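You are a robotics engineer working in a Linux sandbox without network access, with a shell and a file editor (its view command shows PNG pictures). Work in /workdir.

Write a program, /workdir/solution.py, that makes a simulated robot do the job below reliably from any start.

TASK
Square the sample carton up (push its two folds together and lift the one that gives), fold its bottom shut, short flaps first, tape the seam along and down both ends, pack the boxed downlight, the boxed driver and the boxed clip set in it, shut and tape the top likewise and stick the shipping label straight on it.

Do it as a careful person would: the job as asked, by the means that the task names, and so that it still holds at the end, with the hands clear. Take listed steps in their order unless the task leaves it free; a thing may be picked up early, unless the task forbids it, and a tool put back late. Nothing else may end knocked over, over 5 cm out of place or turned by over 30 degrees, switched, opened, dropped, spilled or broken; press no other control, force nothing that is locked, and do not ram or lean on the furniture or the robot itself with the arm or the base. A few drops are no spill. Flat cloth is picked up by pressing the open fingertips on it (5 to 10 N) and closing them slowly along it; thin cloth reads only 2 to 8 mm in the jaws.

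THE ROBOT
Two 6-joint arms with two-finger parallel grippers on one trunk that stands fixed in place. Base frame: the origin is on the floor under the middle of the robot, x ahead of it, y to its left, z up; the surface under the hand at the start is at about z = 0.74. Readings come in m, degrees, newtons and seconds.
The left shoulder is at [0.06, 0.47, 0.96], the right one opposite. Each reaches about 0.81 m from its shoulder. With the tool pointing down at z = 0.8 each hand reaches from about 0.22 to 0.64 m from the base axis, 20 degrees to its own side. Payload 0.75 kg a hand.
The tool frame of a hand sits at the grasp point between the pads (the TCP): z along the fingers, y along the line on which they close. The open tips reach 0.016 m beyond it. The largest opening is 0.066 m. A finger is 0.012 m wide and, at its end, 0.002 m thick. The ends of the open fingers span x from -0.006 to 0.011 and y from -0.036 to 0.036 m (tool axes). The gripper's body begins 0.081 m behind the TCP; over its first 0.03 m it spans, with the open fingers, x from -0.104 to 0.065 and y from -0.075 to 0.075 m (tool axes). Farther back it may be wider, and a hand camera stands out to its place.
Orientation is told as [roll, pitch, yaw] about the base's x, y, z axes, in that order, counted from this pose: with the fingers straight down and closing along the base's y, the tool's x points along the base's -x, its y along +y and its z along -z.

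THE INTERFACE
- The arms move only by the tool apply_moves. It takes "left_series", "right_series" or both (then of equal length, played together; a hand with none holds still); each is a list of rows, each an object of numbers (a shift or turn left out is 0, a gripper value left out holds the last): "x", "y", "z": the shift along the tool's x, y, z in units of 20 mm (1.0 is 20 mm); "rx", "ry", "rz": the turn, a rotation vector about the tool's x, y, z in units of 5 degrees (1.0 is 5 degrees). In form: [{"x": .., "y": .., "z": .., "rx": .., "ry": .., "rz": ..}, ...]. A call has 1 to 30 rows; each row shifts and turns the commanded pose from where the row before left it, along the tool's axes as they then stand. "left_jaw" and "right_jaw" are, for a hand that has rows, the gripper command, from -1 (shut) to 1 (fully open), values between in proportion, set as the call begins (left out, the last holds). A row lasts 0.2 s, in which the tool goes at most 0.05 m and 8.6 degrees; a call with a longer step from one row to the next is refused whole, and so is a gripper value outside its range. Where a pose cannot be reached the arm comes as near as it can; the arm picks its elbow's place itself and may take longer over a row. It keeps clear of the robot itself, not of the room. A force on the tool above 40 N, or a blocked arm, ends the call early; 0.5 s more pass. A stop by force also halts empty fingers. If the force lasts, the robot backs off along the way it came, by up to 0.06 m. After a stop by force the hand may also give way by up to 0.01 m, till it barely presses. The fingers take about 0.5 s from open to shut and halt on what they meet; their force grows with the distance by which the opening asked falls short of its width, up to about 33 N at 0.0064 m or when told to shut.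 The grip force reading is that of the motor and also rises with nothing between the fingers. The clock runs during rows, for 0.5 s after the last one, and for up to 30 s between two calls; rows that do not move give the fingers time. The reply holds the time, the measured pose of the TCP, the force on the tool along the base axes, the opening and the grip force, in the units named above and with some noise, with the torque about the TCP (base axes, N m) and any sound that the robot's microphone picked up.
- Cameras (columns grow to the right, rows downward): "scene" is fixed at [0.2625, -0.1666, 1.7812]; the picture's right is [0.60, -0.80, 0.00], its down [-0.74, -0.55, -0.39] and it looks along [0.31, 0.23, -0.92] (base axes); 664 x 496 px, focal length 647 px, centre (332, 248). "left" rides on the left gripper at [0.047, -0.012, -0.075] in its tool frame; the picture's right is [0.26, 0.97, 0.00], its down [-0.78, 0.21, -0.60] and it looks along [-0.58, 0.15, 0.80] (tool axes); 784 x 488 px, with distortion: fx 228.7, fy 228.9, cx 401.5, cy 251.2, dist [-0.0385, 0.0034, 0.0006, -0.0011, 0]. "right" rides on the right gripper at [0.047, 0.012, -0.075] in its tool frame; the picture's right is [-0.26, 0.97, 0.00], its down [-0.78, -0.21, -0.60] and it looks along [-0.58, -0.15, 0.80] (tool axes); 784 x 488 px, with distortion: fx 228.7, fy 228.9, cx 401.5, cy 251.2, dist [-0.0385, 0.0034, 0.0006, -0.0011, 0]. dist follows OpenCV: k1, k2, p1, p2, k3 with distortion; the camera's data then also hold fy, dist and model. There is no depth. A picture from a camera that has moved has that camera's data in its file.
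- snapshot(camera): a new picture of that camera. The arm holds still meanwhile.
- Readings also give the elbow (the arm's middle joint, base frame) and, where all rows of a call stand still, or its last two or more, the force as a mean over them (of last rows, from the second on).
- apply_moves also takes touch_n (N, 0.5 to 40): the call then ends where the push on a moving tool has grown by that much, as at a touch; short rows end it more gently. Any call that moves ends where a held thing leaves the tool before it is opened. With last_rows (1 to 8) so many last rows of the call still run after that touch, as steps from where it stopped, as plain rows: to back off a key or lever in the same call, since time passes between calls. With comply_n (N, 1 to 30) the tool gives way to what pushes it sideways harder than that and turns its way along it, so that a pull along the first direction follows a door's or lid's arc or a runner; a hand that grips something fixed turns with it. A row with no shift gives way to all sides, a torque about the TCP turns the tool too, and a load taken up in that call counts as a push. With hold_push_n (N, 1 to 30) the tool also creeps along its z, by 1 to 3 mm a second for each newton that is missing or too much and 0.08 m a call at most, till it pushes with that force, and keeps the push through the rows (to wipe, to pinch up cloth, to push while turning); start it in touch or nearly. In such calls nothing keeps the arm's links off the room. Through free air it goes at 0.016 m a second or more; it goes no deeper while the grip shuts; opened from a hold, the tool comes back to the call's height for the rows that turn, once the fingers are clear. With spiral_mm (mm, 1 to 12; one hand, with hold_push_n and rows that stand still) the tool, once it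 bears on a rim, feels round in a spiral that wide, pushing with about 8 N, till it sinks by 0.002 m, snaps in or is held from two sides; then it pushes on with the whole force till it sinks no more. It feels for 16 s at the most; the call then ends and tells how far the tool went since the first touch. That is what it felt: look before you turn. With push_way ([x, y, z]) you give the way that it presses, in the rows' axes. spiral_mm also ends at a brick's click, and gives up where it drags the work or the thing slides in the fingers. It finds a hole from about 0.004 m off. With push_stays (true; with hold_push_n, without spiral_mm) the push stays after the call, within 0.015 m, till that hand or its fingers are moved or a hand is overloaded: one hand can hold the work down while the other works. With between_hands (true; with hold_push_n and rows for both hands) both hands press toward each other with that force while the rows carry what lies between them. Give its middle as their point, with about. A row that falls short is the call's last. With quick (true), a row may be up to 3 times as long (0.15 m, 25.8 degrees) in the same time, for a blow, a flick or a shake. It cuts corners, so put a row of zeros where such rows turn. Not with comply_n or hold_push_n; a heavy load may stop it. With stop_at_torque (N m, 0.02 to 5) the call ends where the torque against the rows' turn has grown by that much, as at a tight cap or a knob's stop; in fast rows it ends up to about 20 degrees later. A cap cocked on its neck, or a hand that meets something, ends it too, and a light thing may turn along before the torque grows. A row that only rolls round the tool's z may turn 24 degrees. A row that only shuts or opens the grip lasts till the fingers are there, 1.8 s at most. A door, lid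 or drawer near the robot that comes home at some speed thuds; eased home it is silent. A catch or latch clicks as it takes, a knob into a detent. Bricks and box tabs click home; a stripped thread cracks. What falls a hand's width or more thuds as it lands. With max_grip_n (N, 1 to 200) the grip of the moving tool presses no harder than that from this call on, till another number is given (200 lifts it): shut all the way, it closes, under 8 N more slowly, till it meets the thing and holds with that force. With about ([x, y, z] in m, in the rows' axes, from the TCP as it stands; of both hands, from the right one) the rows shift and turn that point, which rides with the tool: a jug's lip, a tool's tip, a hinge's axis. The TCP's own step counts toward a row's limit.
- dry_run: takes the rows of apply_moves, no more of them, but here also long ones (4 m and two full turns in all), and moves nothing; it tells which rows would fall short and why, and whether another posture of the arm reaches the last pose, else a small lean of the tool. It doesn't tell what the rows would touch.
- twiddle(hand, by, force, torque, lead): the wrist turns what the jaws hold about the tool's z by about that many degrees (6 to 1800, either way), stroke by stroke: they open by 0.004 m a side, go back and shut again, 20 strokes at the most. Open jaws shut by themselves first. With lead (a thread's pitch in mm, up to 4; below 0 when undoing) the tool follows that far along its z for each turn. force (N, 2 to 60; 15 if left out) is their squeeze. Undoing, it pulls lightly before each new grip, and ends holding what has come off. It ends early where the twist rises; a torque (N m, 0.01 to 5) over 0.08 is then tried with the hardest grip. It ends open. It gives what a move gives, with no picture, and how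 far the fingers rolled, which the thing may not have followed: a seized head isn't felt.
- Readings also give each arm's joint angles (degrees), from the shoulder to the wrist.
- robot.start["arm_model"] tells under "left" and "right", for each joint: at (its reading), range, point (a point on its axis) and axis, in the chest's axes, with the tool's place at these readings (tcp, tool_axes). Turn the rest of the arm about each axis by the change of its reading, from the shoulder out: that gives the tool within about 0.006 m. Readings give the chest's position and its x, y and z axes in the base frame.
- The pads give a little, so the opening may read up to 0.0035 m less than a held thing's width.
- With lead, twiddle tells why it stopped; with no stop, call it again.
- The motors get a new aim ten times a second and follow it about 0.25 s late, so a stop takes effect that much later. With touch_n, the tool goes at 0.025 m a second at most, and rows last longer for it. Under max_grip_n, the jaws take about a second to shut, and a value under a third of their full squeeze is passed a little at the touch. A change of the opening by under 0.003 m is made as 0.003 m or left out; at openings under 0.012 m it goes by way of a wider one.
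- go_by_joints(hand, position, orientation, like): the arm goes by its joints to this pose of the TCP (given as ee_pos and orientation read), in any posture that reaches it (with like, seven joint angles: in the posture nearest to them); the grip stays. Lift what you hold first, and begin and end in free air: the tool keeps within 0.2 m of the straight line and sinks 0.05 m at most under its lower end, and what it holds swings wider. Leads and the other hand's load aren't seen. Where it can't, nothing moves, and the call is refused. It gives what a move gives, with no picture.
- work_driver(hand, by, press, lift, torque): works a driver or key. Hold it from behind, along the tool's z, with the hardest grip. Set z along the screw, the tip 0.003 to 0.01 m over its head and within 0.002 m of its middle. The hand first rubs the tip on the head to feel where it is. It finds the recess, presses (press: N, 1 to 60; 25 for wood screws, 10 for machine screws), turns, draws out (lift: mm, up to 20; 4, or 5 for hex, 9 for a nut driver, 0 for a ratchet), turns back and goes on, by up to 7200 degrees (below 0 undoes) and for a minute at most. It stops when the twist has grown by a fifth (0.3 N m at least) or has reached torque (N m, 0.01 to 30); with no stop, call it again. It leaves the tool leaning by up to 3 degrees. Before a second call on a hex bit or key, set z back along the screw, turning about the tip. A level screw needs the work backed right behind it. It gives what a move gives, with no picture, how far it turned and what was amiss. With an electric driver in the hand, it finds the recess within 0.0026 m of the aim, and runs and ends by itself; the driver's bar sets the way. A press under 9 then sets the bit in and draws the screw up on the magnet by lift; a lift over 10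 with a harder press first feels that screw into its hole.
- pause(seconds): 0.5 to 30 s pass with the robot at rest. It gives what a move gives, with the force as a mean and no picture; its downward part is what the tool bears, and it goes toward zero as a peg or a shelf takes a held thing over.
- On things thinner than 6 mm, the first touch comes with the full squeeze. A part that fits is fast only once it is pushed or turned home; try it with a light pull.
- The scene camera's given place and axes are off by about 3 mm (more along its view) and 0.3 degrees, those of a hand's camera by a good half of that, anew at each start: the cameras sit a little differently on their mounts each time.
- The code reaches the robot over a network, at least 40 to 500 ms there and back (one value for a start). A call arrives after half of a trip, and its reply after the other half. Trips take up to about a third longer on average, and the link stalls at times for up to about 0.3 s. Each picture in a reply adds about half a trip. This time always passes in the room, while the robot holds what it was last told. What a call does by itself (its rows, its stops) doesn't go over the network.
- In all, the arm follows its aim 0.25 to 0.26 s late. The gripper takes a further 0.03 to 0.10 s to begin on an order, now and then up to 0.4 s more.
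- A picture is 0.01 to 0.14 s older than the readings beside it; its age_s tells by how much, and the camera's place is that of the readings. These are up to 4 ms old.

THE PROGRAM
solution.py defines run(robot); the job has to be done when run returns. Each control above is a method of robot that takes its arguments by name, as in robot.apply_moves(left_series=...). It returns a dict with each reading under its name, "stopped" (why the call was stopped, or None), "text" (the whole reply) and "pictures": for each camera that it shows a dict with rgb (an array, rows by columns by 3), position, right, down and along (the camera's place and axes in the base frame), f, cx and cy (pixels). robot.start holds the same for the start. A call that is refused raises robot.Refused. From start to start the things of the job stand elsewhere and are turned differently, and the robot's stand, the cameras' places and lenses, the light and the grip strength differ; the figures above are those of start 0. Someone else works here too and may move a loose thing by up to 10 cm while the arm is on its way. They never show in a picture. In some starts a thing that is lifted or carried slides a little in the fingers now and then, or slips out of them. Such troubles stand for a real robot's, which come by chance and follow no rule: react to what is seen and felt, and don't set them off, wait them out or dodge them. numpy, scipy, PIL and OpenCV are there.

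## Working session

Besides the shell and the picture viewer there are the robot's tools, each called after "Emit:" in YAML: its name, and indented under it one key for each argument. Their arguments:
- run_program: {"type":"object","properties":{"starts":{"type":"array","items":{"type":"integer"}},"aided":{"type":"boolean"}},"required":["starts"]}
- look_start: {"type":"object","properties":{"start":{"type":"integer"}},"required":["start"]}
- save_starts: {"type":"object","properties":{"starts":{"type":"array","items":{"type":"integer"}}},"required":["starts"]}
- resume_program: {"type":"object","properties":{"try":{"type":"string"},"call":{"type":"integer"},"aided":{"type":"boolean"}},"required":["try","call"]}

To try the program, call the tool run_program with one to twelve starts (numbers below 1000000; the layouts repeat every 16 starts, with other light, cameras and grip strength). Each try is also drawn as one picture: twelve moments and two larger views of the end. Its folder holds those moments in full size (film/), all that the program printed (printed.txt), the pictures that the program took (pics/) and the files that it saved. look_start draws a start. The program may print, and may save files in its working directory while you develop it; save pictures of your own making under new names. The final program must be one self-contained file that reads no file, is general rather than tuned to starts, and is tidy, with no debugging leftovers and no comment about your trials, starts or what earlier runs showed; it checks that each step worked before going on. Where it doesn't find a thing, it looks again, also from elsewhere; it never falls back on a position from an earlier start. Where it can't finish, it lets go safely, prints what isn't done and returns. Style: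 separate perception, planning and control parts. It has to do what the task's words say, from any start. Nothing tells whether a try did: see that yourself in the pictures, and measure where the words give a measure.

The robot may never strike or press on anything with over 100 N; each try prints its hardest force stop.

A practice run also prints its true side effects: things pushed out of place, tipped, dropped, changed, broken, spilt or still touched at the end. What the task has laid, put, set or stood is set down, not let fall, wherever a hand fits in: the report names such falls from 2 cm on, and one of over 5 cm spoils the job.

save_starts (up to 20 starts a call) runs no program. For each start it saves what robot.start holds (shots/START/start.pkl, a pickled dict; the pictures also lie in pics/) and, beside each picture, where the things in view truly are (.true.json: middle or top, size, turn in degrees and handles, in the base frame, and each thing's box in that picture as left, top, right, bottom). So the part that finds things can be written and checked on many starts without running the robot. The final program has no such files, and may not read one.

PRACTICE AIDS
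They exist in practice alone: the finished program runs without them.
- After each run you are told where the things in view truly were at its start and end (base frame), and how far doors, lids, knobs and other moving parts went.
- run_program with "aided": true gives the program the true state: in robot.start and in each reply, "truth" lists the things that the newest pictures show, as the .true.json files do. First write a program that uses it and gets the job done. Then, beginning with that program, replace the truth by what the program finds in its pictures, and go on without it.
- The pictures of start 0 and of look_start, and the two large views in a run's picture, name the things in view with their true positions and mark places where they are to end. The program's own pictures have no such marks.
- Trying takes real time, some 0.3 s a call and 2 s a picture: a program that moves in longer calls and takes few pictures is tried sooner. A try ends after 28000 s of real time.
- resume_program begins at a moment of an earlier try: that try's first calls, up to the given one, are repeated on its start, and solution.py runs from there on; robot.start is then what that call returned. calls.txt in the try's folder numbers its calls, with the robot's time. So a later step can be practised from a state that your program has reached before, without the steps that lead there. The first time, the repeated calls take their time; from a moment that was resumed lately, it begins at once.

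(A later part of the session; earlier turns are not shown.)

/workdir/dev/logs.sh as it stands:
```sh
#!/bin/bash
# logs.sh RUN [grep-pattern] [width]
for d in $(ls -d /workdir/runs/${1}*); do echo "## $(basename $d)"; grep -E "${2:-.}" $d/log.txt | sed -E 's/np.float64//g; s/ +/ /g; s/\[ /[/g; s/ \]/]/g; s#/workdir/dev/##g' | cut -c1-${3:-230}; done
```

Emit:
run_program:
  starts: [11,12,14,2]
  aided: true

```text
start 11: the program ran to its end; ended at 354 s after 168 calls; force stops 0; side effects: none; picture: runs/059_start11/film.png
truly, at the start (base frame, m): sample carton middle [0.378, 0.009, 0.742], turned -102.0 degrees; boxed downlight middle [0.495, 0.324, 0.761], turned -60.0 degrees; sample carton inside top [0.334, 0.018, 0.828], turned -102.0 degrees; boxed driver middle [0.305, 0.422, 0.756], turned 6.0 degrees; boxed clip set middle [0.321, 0.292, 0.755], turned -37.0 degrees; shipping label middle [0.66, -0.255, 0.815], turned -91.0 degrees; sample carton back wall middle [0.343, -0.158, 0.752], turned to 178.0 degrees (shut 90.0, open 0.0); sample carton back bottom flap middle [0.251, -0.138, 0.752], turned to 0.0 degrees (shut 90.0, open 0.0); sample carton left wall middle [0.385, 0.043, 0.749], turned to 2.0 degrees (shut 90.0, open 0.0); sample carton back top flap middle [0.434, -0.177, 0.752], turned to 0.0 degrees (shut 90.0, open 0.0); sample carton front bottom flap middle [0.286, 0.028, 0.742], turned to 0.0 degrees (shut 90.0, open 0.0); sample carton left bottom flap middle [0.297, 0.062, 0.749], turned to 0.0 degrees (shut 90.0, open 0.0); sample carton front top flap middle [0.469, -0.011, 0.742], turned to 0.0 degrees (shut 90.0, open 0.0); sample carton left top flap middle [0.473, 0.024, 0.749], turned to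 0.0 degrees (shut 90.0, open 0.0); leaflet middle [0.727, 0.136, 0.873], turned -86.0 degrees; red tape gun middle [0.428, -0.428, 0.769], turned -16.0 degrees
truly, at the end (base frame, m): sample carton middle [0.377, 0.018, 0.742], turned -91.0 degrees; boxed downlight middle [0.495, 0.324, 0.761], turned -60.0 degrees; sample carton inside top [0.333, 0.018, 0.828], turned -91.0 degrees; boxed driver middle [0.305, 0.422, 0.756], turned 6.0 degrees; boxed clip set middle [0.318, 0.339, 0.755], turned 0.0 degrees; shipping label middle [0.66, -0.255, 0.815], turned -91.0 degrees; red tape gun middle [0.428, -0.428, 0.769], turned -16.0 degrees
truly, parts that move: sample carton back wall turns from 90 (shut) to 0 (open) degrees: 178 at the start, 88.7 to 178 on the way, 158 at the end; sample carton back bottom flap turns from 90 (shut) to 0 (open) degrees: 0 at the start, 0 to 0 on the way, 0 at the end; sample carton left wall turns from 90 (shut) to 0 (open) degrees: 2 at the start, 2 to 91.3 on the way, 22 at the end; sample carton back top flap turns from 90 (shut) to 0 (open) degrees: 0 at the start, 0 to 0 on the way, -0 at the end; sample carton front bottom flap turns from 90 (shut) to 0 (open) degrees: 0 at the start, 0 to 0.1 on the way, 0 at the end; sample carton left bottom flap turns from 90 (shut) to 0 (open) degrees: 0 at the start, 0 to 0.2 on the way, 0.2 at the end; sample carton front top flap turns from 90 (shut) to 0 (open) degrees: 0 at the start, 0 to 0.2 on the way, 0.2 at the end; sample carton left top flap turns from 90 (shut) to 0 (open) degrees: 0 at the start, 0 to 0 on the way, -0 at the end

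start 12: the program ran to its end; ended at 406 s after 208 calls; force stops 0; side effects: none; picture: runs/059_start12/film.png
truly, at the start (base frame, m): sample carton middle [0.427, -0.102, 0.742], turned -88.0 degrees; boxed downlight middle [0.651, 0.137, 0.761], turned 67.0 degrees; sample carton inside top [0.382, -0.104, 0.828], turned -88.0 degrees; boxed driver middle [0.413, 0.124, 0.756], turned 97.0 degrees; boxed clip set middle [0.547, 0.334, 0.755], turned 90.0 degrees; shipping label middle [0.713, -0.28, 0.815], turned -70.0 degrees; sample carton left bottom flap middle [0.336, -0.07, 0.749], turned to 0.0 degrees (shut 90.0, open 0.0); sample carton front bottom flap middle [0.333, -0.106, 0.742], turned to 0.0 degrees (shut 90.0, open 0.0); sample carton left wall middle [0.425, -0.067, 0.749], turned to 2.0 degrees (shut 90.0, open 0.0); sample carton back bottom flap middle [0.339, -0.275, 0.752], turned to 0.0 degrees (shut 90.0, open 0.0); sample carton back wall middle [0.433, -0.272, 0.752], turned to 178.0 degrees (shut 90.0, open 0.0); sample carton left top flap middle [0.515, -0.064, 0.749], turned to 0.0 degrees (shut 90.0, open 0.0); sample carton front top flap middle [0.521, -0.099, 0.742], turned to 0.0 degrees (shut 90.0, open 0.0); sample carton back top flap middle [0.527, -0.269, 0.752], turned to 0.0 degrees (shut 90.0, open 0.0)
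truly, at the end (base frame, m): sample carton middle [0.424, 0.032, 0.742], turned -95.0 degrees; boxed downlight middle [0.399, 0.345, 0.761], turned 0.0 degrees; sample carton inside top [0.379, 0.035, 0.828], turned -95.0 degrees; boxed driver middle [0.525, 0.234, 0.756], turned 177.0 degrees; boxed clip set middle [0.547, 0.334, 0.755], turned 90.0 degrees; shipping label middle [0.713, -0.28, 0.815], turned -70.0 degrees; sample carton back top flap middle [0.505, -0.121, 0.833], turned to 0.0 degrees (shut 90.0, open 0.0); sample carton back wall middle [0.412, -0.114, 0.833], turned to 149.3 degrees (shut 90.0, open 0.0); sample carton left wall middle [0.427, 0.08, 0.789], turned to 30.7 degrees (shut 90.0, open 0.0); sample carton left top flap middle [0.517, 0.072, 0.789], turned to 0.0 degrees (shut 90.0, open 0.0); sample carton back bottom flap middle [0.318, -0.106, 0.833], turned to 0.0 degrees (shut 90.0, open 0.0); sample carton left bottom flap middle [0.338, 0.087, 0.789], turned to 0.2 degrees (shut 90.0, open 0.0); sample carton front top flap middle [0.517, 0.024, 0.742], turned to 0.1 degrees (shut 90.0, open 0.0); red tape gun middle [0.54, -0.461, 0.769], turned -9.0 degrees; sample carton front bottom flap middle [0.33, 0.039, 0.742], turned to 0.0 degrees (shut 90.0, open 0.0); label feeder middle [0.737, -0.271, 0.777], turned -70.0 degrees
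truly, parts that move: sample carton left bottom flap turns from 90 (shut) to 0 (open) degrees: 0 at the start, 0 to 0.2 on the way, 0.2 at the end; sample carton front bottom flap turns from 90 (shut) to 0 (open) degrees: 0 at the start, 0 to 0.1 on the way, 0 at the end; sample carton left wall turns from 90 (shut) to 0 (open) degrees: 2 at the start, 2 to 91.4 on the way, 30.7 at the end; sample carton back bottom flap turns from 90 (shut) to 0 (open) degrees: 0 at the start, 0 to 0 on the way, 0 at the end; sample carton back wall turns from 90 (shut) to 0 (open) degrees: 178 at the start, 88.6 to 178 on the way, 149.3 at the end; sample carton left top flap turns from 90 (shut) to 0 (open) degrees: 0 at the start, 0 to 0 on the way, 0 at the end; sample carton front top flap turns from 90 (shut) to 0 (open) degrees: 0 at the start, 0 to 0.1 on the way, 0.1 at the end; sample carton back top flap turns from 90 (shut) to 0 (open) degrees: 0 at the start, 0 to 0 on the way, 0 at the end

start 14: the program ran to its end; ended at 446 s after 204 calls; force stops 0; side effects: none; picture: runs/059_start14/film.png
truly, at the start (base frame, m): sample carton middle [0.413, -0.025, 0.742], turned -68.0 degrees; boxed downlight middle [0.536, 0.162, 0.761], turned -4.0 degrees; sample carton inside top [0.372, -0.041, 0.828], turned -68.0 degrees; boxed driver middle [0.61, 0.044, 0.756], turned -107.0 degrees; boxed clip set middle [0.585, 0.306, 0.755], turned -115.0 degrees; shipping label middle [0.68, -0.275, 0.815], turned -115.0 degrees; sample carton front bottom flap middle [0.326, -0.06, 0.742], turned to 0.0 degrees (shut 90.0, open 0.0); sample carton left bottom flap middle [0.316, -0.026, 0.749], turned to 0.0 degrees (shut 90.0, open 0.0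); sample carton back bottom flap middle [0.39, -0.217, 0.752], turned to 0.0 degrees (shut 90.0, open 0.0); sample carton left wall middle [0.4, 0.008, 0.749], turned to 2.0 degrees (shut 90.0, open 0.0); sample carton back wall middle [0.477, -0.182, 0.752], turned to 178.0 degrees (shut 90.0, open 0.0); sample carton left top flap middle [0.483, 0.042, 0.749], turned to 0.0 degrees (shut 90.0, open 0.0); sample carton front top flap middle [0.5, 0.011, 0.742], turned to 0.0 degrees (shut 90.0, open 0.0); sample carton back top flap middle [0.564, -0.147, 0.752], turned to 0.0 degrees (shut 90.0, open 0.0); lens carrier middle [0.395, 0.882, 0.746], turned -86.0 degrees; red tape gun middle [0.371, -0.417, 0.769], turned 6.0 degrees
truly, at the end (base frame, m): sample carton middle [0.384, -0.024, 0.742], turned -90.0 degrees; boxed downlight middle [0.544, 0.212, 0.761], turned -31.0 degrees; sample carton inside top [0.34, -0.024, 0.828], turned -90.0 degrees; boxed driver middle [0.462, 0.34, 0.756], turned 173.0 degrees; boxed clip set middle [0.585, 0.306, 0.755], turned -115.0 degrees; shipping label middle [0.68, -0.275, 0.815], turned -115.0 degrees; red tape gun middle [0.371, -0.417, 0.769], turned 6.0 degrees; sample carton right bottom flap middle [0.296, -0.219, 0.784], turned to -0.0 degrees (shut 90.0, open 0.0); sample carton back bottom flap middle [0.291, -0.172, 0.829], turned to 0.0 degrees (shut 90.0, open 0.0); sample carton right wall middle [0.386, -0.219, 0.784], turned to 29.3 degrees (shut 90.0, open 0.0); sample carton back wall middle [0.385, -0.172, 0.829], turned to 150.7 degrees (shut 90.0, open 0.0)
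truly, parts that move: sample carton front bottom flap turns from 90 (shut) to 0 (open) degrees: 0 at the start, 0 to 0.1 on the way, 0 at the end; sample carton left bottom flap turns from 90 (shut) to 0 (open) degrees: 0 at the start, 0 to 0.2 on the way, 0.2 at the end; sample carton back bottom flap turns from 90 (shut) to 0 (open) degrees: 0 at the start, 0 to 0 on the way, 0 at the end; sample carton left wall turns from 90 (shut) to 0 (open) degrees: 2 at the start, 2 to 91.6 on the way, 29.3 at the end; sample carton back wall turns from 90 (shut) to 0 (open) degrees: 178 at the start, 88.4 to 178 on the way, 150.7 at the end; sample carton left top flap turns from 90 (shut) to 0 (open) degrees: 0 at the start, 0 to 0 on the way, -0 at the end; sample carton front top flap turns from 90 (shut) to 0 (open) degrees: 0 at the start, 0 to 0.1 on the way, 0 at the end; sample carton back top flap turns from 90 (shut) to 0 (open) degrees: 0 at the start, 0 to 0 on the way, -0 at the end

start 2: the program ran to its end; ended at 421 s after 213 calls; force stops 0; side effects: none; picture: runs/059_start2/film.png
truly, at the start (base frame, m): sample carton middle [0.375, -0.019, 0.742], turned -90.0 degrees; boxed downlight middle [0.459, 0.278, 0.761], turned -105.0 degrees; sample carton inside top [0.33, -0.019, 0.828], turned -90.0 degrees; boxed driver middle [0.582, -0.021, 0.756], turned 45.0 degrees; boxed clip set middle [0.221, 0.209, 0.755], turned -92.0 degrees; shipping label middle [0.61, -0.304, 0.815], turned -90.0 degrees; sample carton left wall middle [0.375, 0.016, 0.749], turned to 2.0 degrees (shut 90.0, open 0.0); sample carton left top flap middle [0.465, 0.016, 0.749], turned to 0.0 degrees (shut 90.0, open 0.0); sample carton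 left bottom flap middle [0.285, 0.016, 0.749], turned to 0.0 degrees (shut 90.0, open 0.0); sample carton front top flap middle [0.469, -0.019, 0.742], turned to 0.0 degrees (shut 90.0, open 0.0); sample carton front bottom flap middle [0.281, -0.019, 0.742], turned to 0.0 degrees (shut 90.0, open 0.0); sample carton back bottom flap middle [0.281, -0.189, 0.752], turned to 0.0 degrees (shut 90.0, open 0.0); sample carton back wall middle [0.375, -0.189, 0.752], turned to 178.0 degrees (shut 90.0, open 0.0); sample carton back top flap middle [0.469, -0.189, 0.752], turned to 0.0 degrees (shut 90.0, open 0.0); leaflet middle [0.764, 0.056, 0.873], turned -90.0 degrees; red tape gun middle [0.399, -0.457, 0.769], turned 5.0 degrees
truly, at the end (base frame, m): sample carton middle [0.293, -0.042, 0.876], turned -88.0 degrees; boxed downlight middle [0.459, 0.296, 0.761], turned -30.0 degrees; sample carton inside top [0.38, -0.04, 0.921], turned -88.0 degrees; boxed driver middle [0.278, 0.339, 0.756], turned 0.0 degrees; boxed clip set middle [0.258, 0.214, 0.755], turned 179.0 degrees; shipping label middle [0.61, -0.304, 0.815], turned -90.0 degrees; red tape gun middle [0.399, -0.457, 0.769], turned 5.0 degrees; sample carton right bottom flap middle [0.383, -0.166, 0.966], turned to 0.0 degrees (shut 90.0, open 0.0); sample carton right wall middle [0.384, -0.166, 0.876], turned to 87.0 degrees (shut 90.0, open 0.0)
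truly, parts that move: sample carton left wall turns from 90 (shut) to 0 (open) degrees: 2 at the start, 2 to 129.2 on the way, 87 at the end; sample carton left top flap turns from 90 (shut) to 0 (open) degrees: 0 at the start, 0 to 0 on the way, -0 at the end; sample carton left bottom flap turns from 90 (shut) to 0 (open) degrees: 0 at the start, 0 to 0 on the way, -0 at the end; sample carton front top flap turns from 90 (shut) to 0 (open) degrees: 0 at the start, 0 to 0.3 on the way, 0.3 at the end; sample carton front bottom flap turns from 90 (shut) to 0 (open) degrees: 0 at the start, 0 to 0 on the way, 0 at the end; sample carton back bottom flap turns from 90 (shut) to 0 (open) degrees: 0 at the start, 0 to 0 on the way, 0 at the end; sample carton back wall turns from 90 (shut) to 0 (open) degrees: 178 at the start, 50.8 to 178 on the way, 93 at the end; sample carton back top flap turns from 90 (shut) to 0 (open) degrees: 0 at the start, 0 to 0 on the way, 0 at the end
```

```bash
cd /workdir; dev/logs.sh 059_start11 '' 200| tail -n +5; dev/logs.sh 059_start12 '' 170 | sed -n '6,24p'
```

```text
63/115 === MARK before make_room
67/120 T est [324. 293. 755.] 144 boxed clip set [321 292 755] yaw -37.0 tilt 0
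69/124 at clip set l [323 293 746] miss [0 0 0 0 0 0] F [2 -1 2] op 66 q [34 21 129 0 31 -7] |
71/127 has clip set l [324 293 830] miss [0 0 -1 0 0 0] F [1 1 -3] op 48 q [34 7 126 0 47 -7] |
79/138 T est [321. 340. 755.] -180 boxed clip set [318 339 755] yaw 0.0 tilt 0
83/143 C flat est [366 -73 746] yaw 78.4 th 2 up [0 0 0 0] | true [360 -74 745] yaw 77.9 top [98 -21 0] th=2
91/161 press {'left': (0.0019717740975273568), 'right': (-0.002537249156247756)} l [355 110 750] miss [-3 2 0 0 0 0] F [-1 3 12] op 0 q [49 37 95 7 45 28] | r [342 -182 755] miss [-2 -2 0 0 0 0] F [2 
92/164 slid l [347 92 750] miss [7 7 0 0 0 1] F [-2 8 10] op 0 q [52 38 94 5 44 44] | r [379 -198 754] miss [-6 2 0 0 1 1] F [-5 -1 11] op 0 q [40 32 103 1 47 41] |
99/177 C flat est [386 -88 746] yaw 88.8 th 2 up [0 0 0 0] | true [380 -90 745] yaw 88.9 top [100 -2 0] th=2
100/178 === MARK before square_up
111/198 C squeezed est [386 -88 746] yaw 88.8 th 2 up [0 0 0 0] | true [380 -89 747] yaw 88.5 top [100 -3 0] th=2
111/198 l [390 119 742] miss [0 -1 1 0 0 0] F [-4 13 11] op 0 q [37 37 105 52 31 -13] | r [382 -296 745] miss [0 0 0 0 0 0] F [-2 -11 3] op 0 q [24 25 120 15 33 15] |
114/203 C popped est [386 -88 746] yaw 88.8 th 2 up [0 0 0 0] | true [382 -87 766] yaw 88.7 top [100 -2 0] th=15
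114/203 l [390 118 742] miss [0 -2 1 0 0 0] F [-3 26 10] op 0 q [37 37 105 52 31 -13] | r [384 -291 784] miss [2 3 4 0 -1 0] F [0 -23 1] op 0 q [24 20 119 13 39 18] |
118/213 C arc est [386 -88 746] yaw 88.8 th 2 up [0 0 0 0] | true [382 -20 829] yaw 88.2 top [100 -3 0] th=81
118/213 l [390 118 742] miss [0 -2 1 -1 0 0] F [2 1 6] op 0 q [32 39 110 83 37 -47] | r [386 -159 910] miss [2 5 9 1 -1 0] F [-3 -7 6] op 0 q [43 20 89 1 71 46] |
122/220 C shifted est [386 -88 746] yaw 88.8 th 2 up [0 0 0 0] | true [379 -72 832] yaw 89.7 top [100 -1 0] th=90
122/220 l [384 53 747] miss [-1 -2 -1 0 0 0] F [-1 3 1] op 0 q [40 41 102 81 32 -35] | r [386 -202 906] miss [1 -2 2 0 0 0] F [3 2 1] op 0 q [39 16 95 0 70 42] |
126/226 C free est [386 -88 746] yaw 88.8 th 2 up [0 0 0 0] | true [379 -93 790] yaw 89.1 top [100 -2 0] th=33
126/226 l [385 228 1021] miss [0 -1 1 0 0 0] F [-1 -1 -3] op 0 q [23 -1 101 30 70 9] | r [385 -200 910] miss [0 0 2 0 0 0] F [-4 -4 0] op 0 q [48 29 78 -16 93 52] |
129/234 C over est [386 -88 746] yaw 88.8 th 2 up [0 0 0 0] | true [379 -93 790] yaw 89.1 top [100 -2 0] th=33
129/234 l [386 228 1023] miss [1 -1 3 0 0 0] F [0 0 -2] op 0 q [23 -1 101 30 70 9] | r [384 -83 859] miss [-1 1 3 0 0 0] F [-6 -7 0] op 0 q [55 48 52 -11 98 57] |
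139/296 C seen 79/154 doubt [0.3 0.4 0.1 1.5] est [385 -89 793] yaw 89.1 th 36 up [0 0 0 0] | true [379 -93 790] yaw 89.1 top [100 -2 0] th=33
140/297 === MARK before stand_up
142/299 posture [25. 10. 112. 97. 66. 148.] the left arm's joints cannot follow at [0.4 0.1 0.9]: [29. 34. 109. 113. 73. 177.]
151/318 C tumble 0 est [385 -89 793] yaw 89.1 th 36 up [0 0 0 0] | true [378 -81 776] yaw 89.9 top [100 0 0] th=23
151/318 l [387 48 832] miss [0 1 -1 0 0 0] F [3 0 -3] op 66 q [33 46 108 -64 -70 -71] | r [385 -224 834] miss [2 0 1 0 0 0] F [-2 0 2] op 0 q [5 41 123 95 84 -148] |
154/322 C tumble 1 est [385 -89 793] yaw 89.1 th 36 up [0 0 0 0] | true [376 -61 776] yaw 89.0 top [100 -2 0] th=22
154/322 l [369 18 836] miss [-18 -16 3 0 0 -2] F [-2 2 2] op 66 q [37 46 106 -63 -69 -70] | r [375 -198 834] miss [-8 14 2 0 0 2] F [-2 -1 3] op 0 q [10 41 122 97 83 -147] |
158/333 C tumble 2 est [385 -89 793] yaw 89.1 th 36 up [0 0 0 0] | true [376 -61 775] yaw 89.0 top [100 -2 0] th=22
158/333 l [407 64 880] miss [-18 -20 4 -1 0 -3] F [-3 2 1] op 66 q [29 40 106 -72 -71 28] | r [412 -143 881] miss [-13 21 4 0 0 3] F [-4 0 3] op 0 q [17 37 112 100 79 -133] |
161/340 C tumble 3 est [385 -89 793] yaw 89.1 th 36 up [0 0 0 0] | true [376 -61 775] yaw 89.0 top [100 -2 0] th=22
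161/340 l [425 173 1060] miss [0 0 0 0 0 0] F [-1 0 -3] op 66 q [13 11 111 -89 -75 55] | r [425 -253 1063] miss [0 1 3 0 0 0] F [-1 1 -4] op 0 q [0 10 112 85 88 -104] |
167/353 C seen 73/251 doubt [0.4 1.7 0.2 0.6] est [335 -51 876] yaw 89.5 th 92 up [0 4 -9 -21] | true [376 -61 776] yaw 89.0 top [100 -2 0] th=22
168/354 === MARK before end
168/354 END real 183 s
69/119 T est [415. 121. 756.] 97 boxed driver [413 124 756] yaw 97.0 tilt 0
75/129 at driver l [415 120 748] miss [0 -1 0 0 0 0] F [-4 5 1] op 66 q [46 44 81 -3 55 -41] |
77/132 has driver l [414 122 827] miss [-1 1 -6 1 0 0] F [0 0 -4] op 45 q [46 37 79 -4 66 -41] |
86/145 T est [541. 220. 756.] -180 boxed driver [538 224 756] yaw -180.0 tilt 0
93/158 on downlight l [622 151 778] miss [-1 1 1 0 0 0] F [-7 4 3] op 66 q [31 65 36 -4 65 88] |
94/161 drawn l [563 183 777] miss [0 -1 0 0 0 0] F [8 -5 6] op 66 q [31 46 73 -4 46 88] |
98/164 T est [599. 161. 761.] 46 boxed downlight [596 165 761] yaw 46.0 tilt 0
102/168 T est [599. 161. 761.] 46 boxed downlight [596 165 761] yaw 46.0 tilt 0
109/179 at downlight l [584 141 759] miss [0 -1 1 0 0 0] F [-3 2 0] op 66 q [32 62 44 -1 64 75] |
111/182 has downlight l [572 147 833] miss [-5 -1 -9 1 1 0] F [6 -4 -4] op 57 q [33 54 46 -1 72 75] |
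120/195 T est [402. 342. 761.] 0 boxed downlight [399 345 761] yaw 0.0 tilt 0
124/200 C flat est [432 -190 746] yaw 92.0 th 2 up [0 0 0 0] | true [430 -187 747] yaw 91.9 top [100 3 0] th=2
134/220 press {'left': (0.0011022125936992477), 'right': (-0.003190048894984421)} l [380 -15 751] miss [-1 2 0 0 0 0] F [-1 -1 15] op 0 q [57 57 55 0 64 54] | r [435 -300
135/224 slid l [369 78 751] miss [-4 -7 1 0 0 -1] F [2 -7 6] op 0 q [51 41 87 2 47 44] | r [425 -208 756] miss [7 -8 0 0 0 -1] F [-2 -7 10] op 0 q [34 36 95 4 50 42] |
142/238 C flat est [421 -94 746] yaw 91.6 th 2 up [0 0 0 0] | true [420 -91 747] yaw 91.9 top [100 3 0] th=2
143/239 === MARK before square_up
156/262 C squeezed est [421 -94 746] yaw 91.6 th 2 up [0 0 0 0] | true [419 -89 747] yaw 91.5 top [100 3 0] th=2
156/262 l [417 115 744] miss [2 1 3 0 0 0] F [-6 14 12] op 0 q [36 39 100 44 32 -5] | r [426 -299 746] miss [-1 3 1 0 0 0] F [-2 -9 3] op 0 q [19 30 110 17 38 14] |
159/267 C popped est [421 -94 746] yaw 91.6 th 2 up [0 0 0 0] | true [421 -87 765] yaw 91.7 top [100 3 0] th=15
```

```bash
cd /workdir; dev/logs.sh 059_start2 '' 260| sed -n '/C arc/,$p' | sed -E 's/est \[[-0-9 ]*\] yaw [-0-9.]* th 2 up \[0 0 0 0\]//; s/q \[[-0-9 ]*\]//g'; for k in 12 14; do dev/logs.sh 059_start$k '' 260| sed -n '/C arc/,/C over/p' | sed -E 's/est \[[-0-9 ]*\] yaw [-0-9.]* th 2 up \[0 0 0 0\]//; s/q \[[-0-9 ]*\]//g'; done
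```

```text
163/279 C arc  | true [376 -32 829] yaw 90.4 top [100 1 0] th=81
163/279 l [378 106 742] miss [-1 -2 1 0 0 0] F [1 2 4] op 0  | r [379 -169 908] miss [0 7 7 1 -1 1] F [-3 -6 6] op 0  |
167/284 C shifted  | true [382 -74 831] yaw 90.5 top [100 1 0] th=90
167/284 l [383 54 749] miss [-2 -1 1 0 0 0] F [-2 5 0] op 0  | r [386 -201 904] miss [1 -1 1 0 0 0] F [3 2 1] op 0  |
171/291 C free  | true [380 -65 828] yaw 91.2 top [100 2 0] th=85
171/291 l [385 228 1021] miss [0 -1 1 0 0 0] F [1 0 -3] op 0  | r [386 -201 909] miss [1 -1 2 0 0 0] F [-3 -4 0] op 0  |
174/299 C over  | true [379 5 810] yaw 91.3 top [100 2 0] th=128
174/299 l [385 228 1023] miss [0 -1 3 0 -1 0] F [1 0 -2] op 0  | r [385 -83 859] miss [0 0 3 0 0 0] F [-3 -5 1] op 0  |
184/361 C seen 102/102 doubt [0.3 0.4 0.2 0.2] est [385 -57 828] yaw 91.4 th 82 up [0 0 0 0] | true [379 5 810] yaw 91.3 top [100 2 0] th=128
185/363 === MARK before stand_up
187/365 posture [21. 6. 118. 97. 68. 146.] the left arm's joints cannot follow at [0.4 0.1 0.9]: [27. 33. 111. 113. 74. 175.]
196/384 C tumble 0 est [385 -57 828] yaw 91.4 th 82 up [0 0 0 0] | true [381 -60 828] yaw 91.3 top [100 2 0] th=82
196/384 l [381 79 868] miss [0 0 1 0 0 0] F [3 -1 -3] op 66  | r [387 -193 866] miss [-1 -1 -1 0 0 0] F [3 1 -4] op 0  |
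199/388 C tumble 1 est [385 -57 828] yaw 91.4 th 82 up [0 0 0 0] | true [383 -55 828] yaw 91.3 top [100 2 -1] th=83
199/388 l [384 68 871] miss [2 1 3 0 0 0] F [-4 17 3] op 66  | r [391 -183 868] miss [3 -2 0 0 0 -1] F [-4 -15 3] op 0  |
203/399 C tumble 2 est [385 -57 828] yaw 91.4 th 82 up [0 0 0 0] | true [379 -45 878] yaw 92.0 top [0 1 -100] th=87
203/399 l [422 82 880] miss [-3 -1 3 0 0 0] F [-4 15 2] op 66  | r [429 -168 876] miss [4 -5 0 0 0 -1] F [-2 -16 2] op 0  |
206/406 C tumble 3 est [385 -57 828] yaw 91.4 th 82 up [0 0 0 0] | true [380 -44 876] yaw 91.6 top [0 0 -100] th=87
206/406 l [425 173 1063] miss [0 -1 3 0 0 0] F [0 0 -2] op 66  | r [425 -254 1059] miss [0 -1 -1 0 0 0] F [1 1 -3] op 0  |
212/419 C seen 137/137 doubt [0.3 0.5 0.2 0.3] est [384 -41 876] yaw 91.9 th 93 up [0 1 0 0] | true [380 -44 877] yaw 91.8 top [1 0 -100] th=87
213/420 === MARK before end
213/420 END real 229 s
163/277 C arc  | true [419 -20 828] yaw 91.7 top [100 3 0] th=81
163/277 l [419 114 744] miss [3 -1 3 0 0 0] F [2 3 9] op 0  | r [423 -162 908] miss [0 7 8 1 -1 1] F [-3 -5 6] op 0  |
167/283 C shifted  | true [415 -69 830] yaw 91.3 top [100 2 0] th=90
167/283 l [416 53 748] miss [-2 -2 0 0 0 0] F [-4 4 1] op 0  | r [418 -203 902] miss [0 -3 -2 0 0 0] F [5 2 0] op 0  |
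171/290 C free  | true [415 -86 790] yaw 91.3 top [100 2 0] th=33
171/290 l [418 228 1020] miss [0 1 0 0 0 0] F [-1 0 -1] op 0  | r [418 -201 907] miss [0 0 0 0 1 1] F [-4 -3 -1] op 0  |
174/297 C over  | true [415 -86 790] yaw 91.3 top [100 2 0] th=33
154/292 C arc  | true [385 -5 828] yaw 91.2 top [100 2 0] th=80
154/292 l [383 136 742] miss [-1 -1 1 0 0 0] F [-1 3 6] op 0  | r [386 -140 909] miss [-2 7 8 1 -1 0] F [-4 -6 5] op 0  |
158/300 C shifted  | true [385 -74 832] yaw 90.5 top [100 1 0] th=89
158/300 l [386 56 748] miss [1 1 0 0 0 0] F [-4 5 1] op 0  | r [387 -202 904] miss [2 -2 1 0 -1 0] F [4 3 2] op 0  |
162/308 C free  | true [385 -95 790] yaw 90.4 top [100 1 0] th=33
162/308 l [385 232 1019] miss [0 1 -1 0 0 -1] F [0 1 -3] op 0  | r [385 -198 908] miss [0 0 0 0 -1 0] F [-3 -4 0] op 0  |
165/316 C over  | true [385 -95 791] yaw 90.4 top [100 1 0] th=33
```

```bash
cd /workdir && ls dev dev/src dev/exp && wc -l dev/src/*.py
```

```text
dev:
__pycache__
base.py
boxpnp.py
build.py
cam.py
cmodel.py
dry.py
dry_more.py
exp
final.py
fitcore.py
harness.py
ident.py
ident2.py
ident3.py
kin.py
layouts.json
layouts.py
logs.sh
mont.py
off.py
out.sh
prog.py
rig0.py
search_tape.py
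src
st2.py
st3.py
state
t1.py
t_cal.py
t_find.py
t_sag.py

dev/exp:
026.py
033.py
036.py
039.py
044.py
045.py
048.py
049.py
052.py
053.py

dev/src:
10_geometry.py
20_shapes.py
30_perception.py
40_planning.py
42_plan_room.py
44_plan_carton.py
50_control.py
60_job.py
  213 dev/src/10_geometry.py
  194 dev/src/20_shapes.py
  470 dev/src/30_perception.py
   53 dev/src/40_planning.py
  176 dev/src/42_plan_room.py
  106 dev/src/44_plan_carton.py
  214 dev/src/50_control.py
  271 dev/src/60_job.py
 1697 total
```

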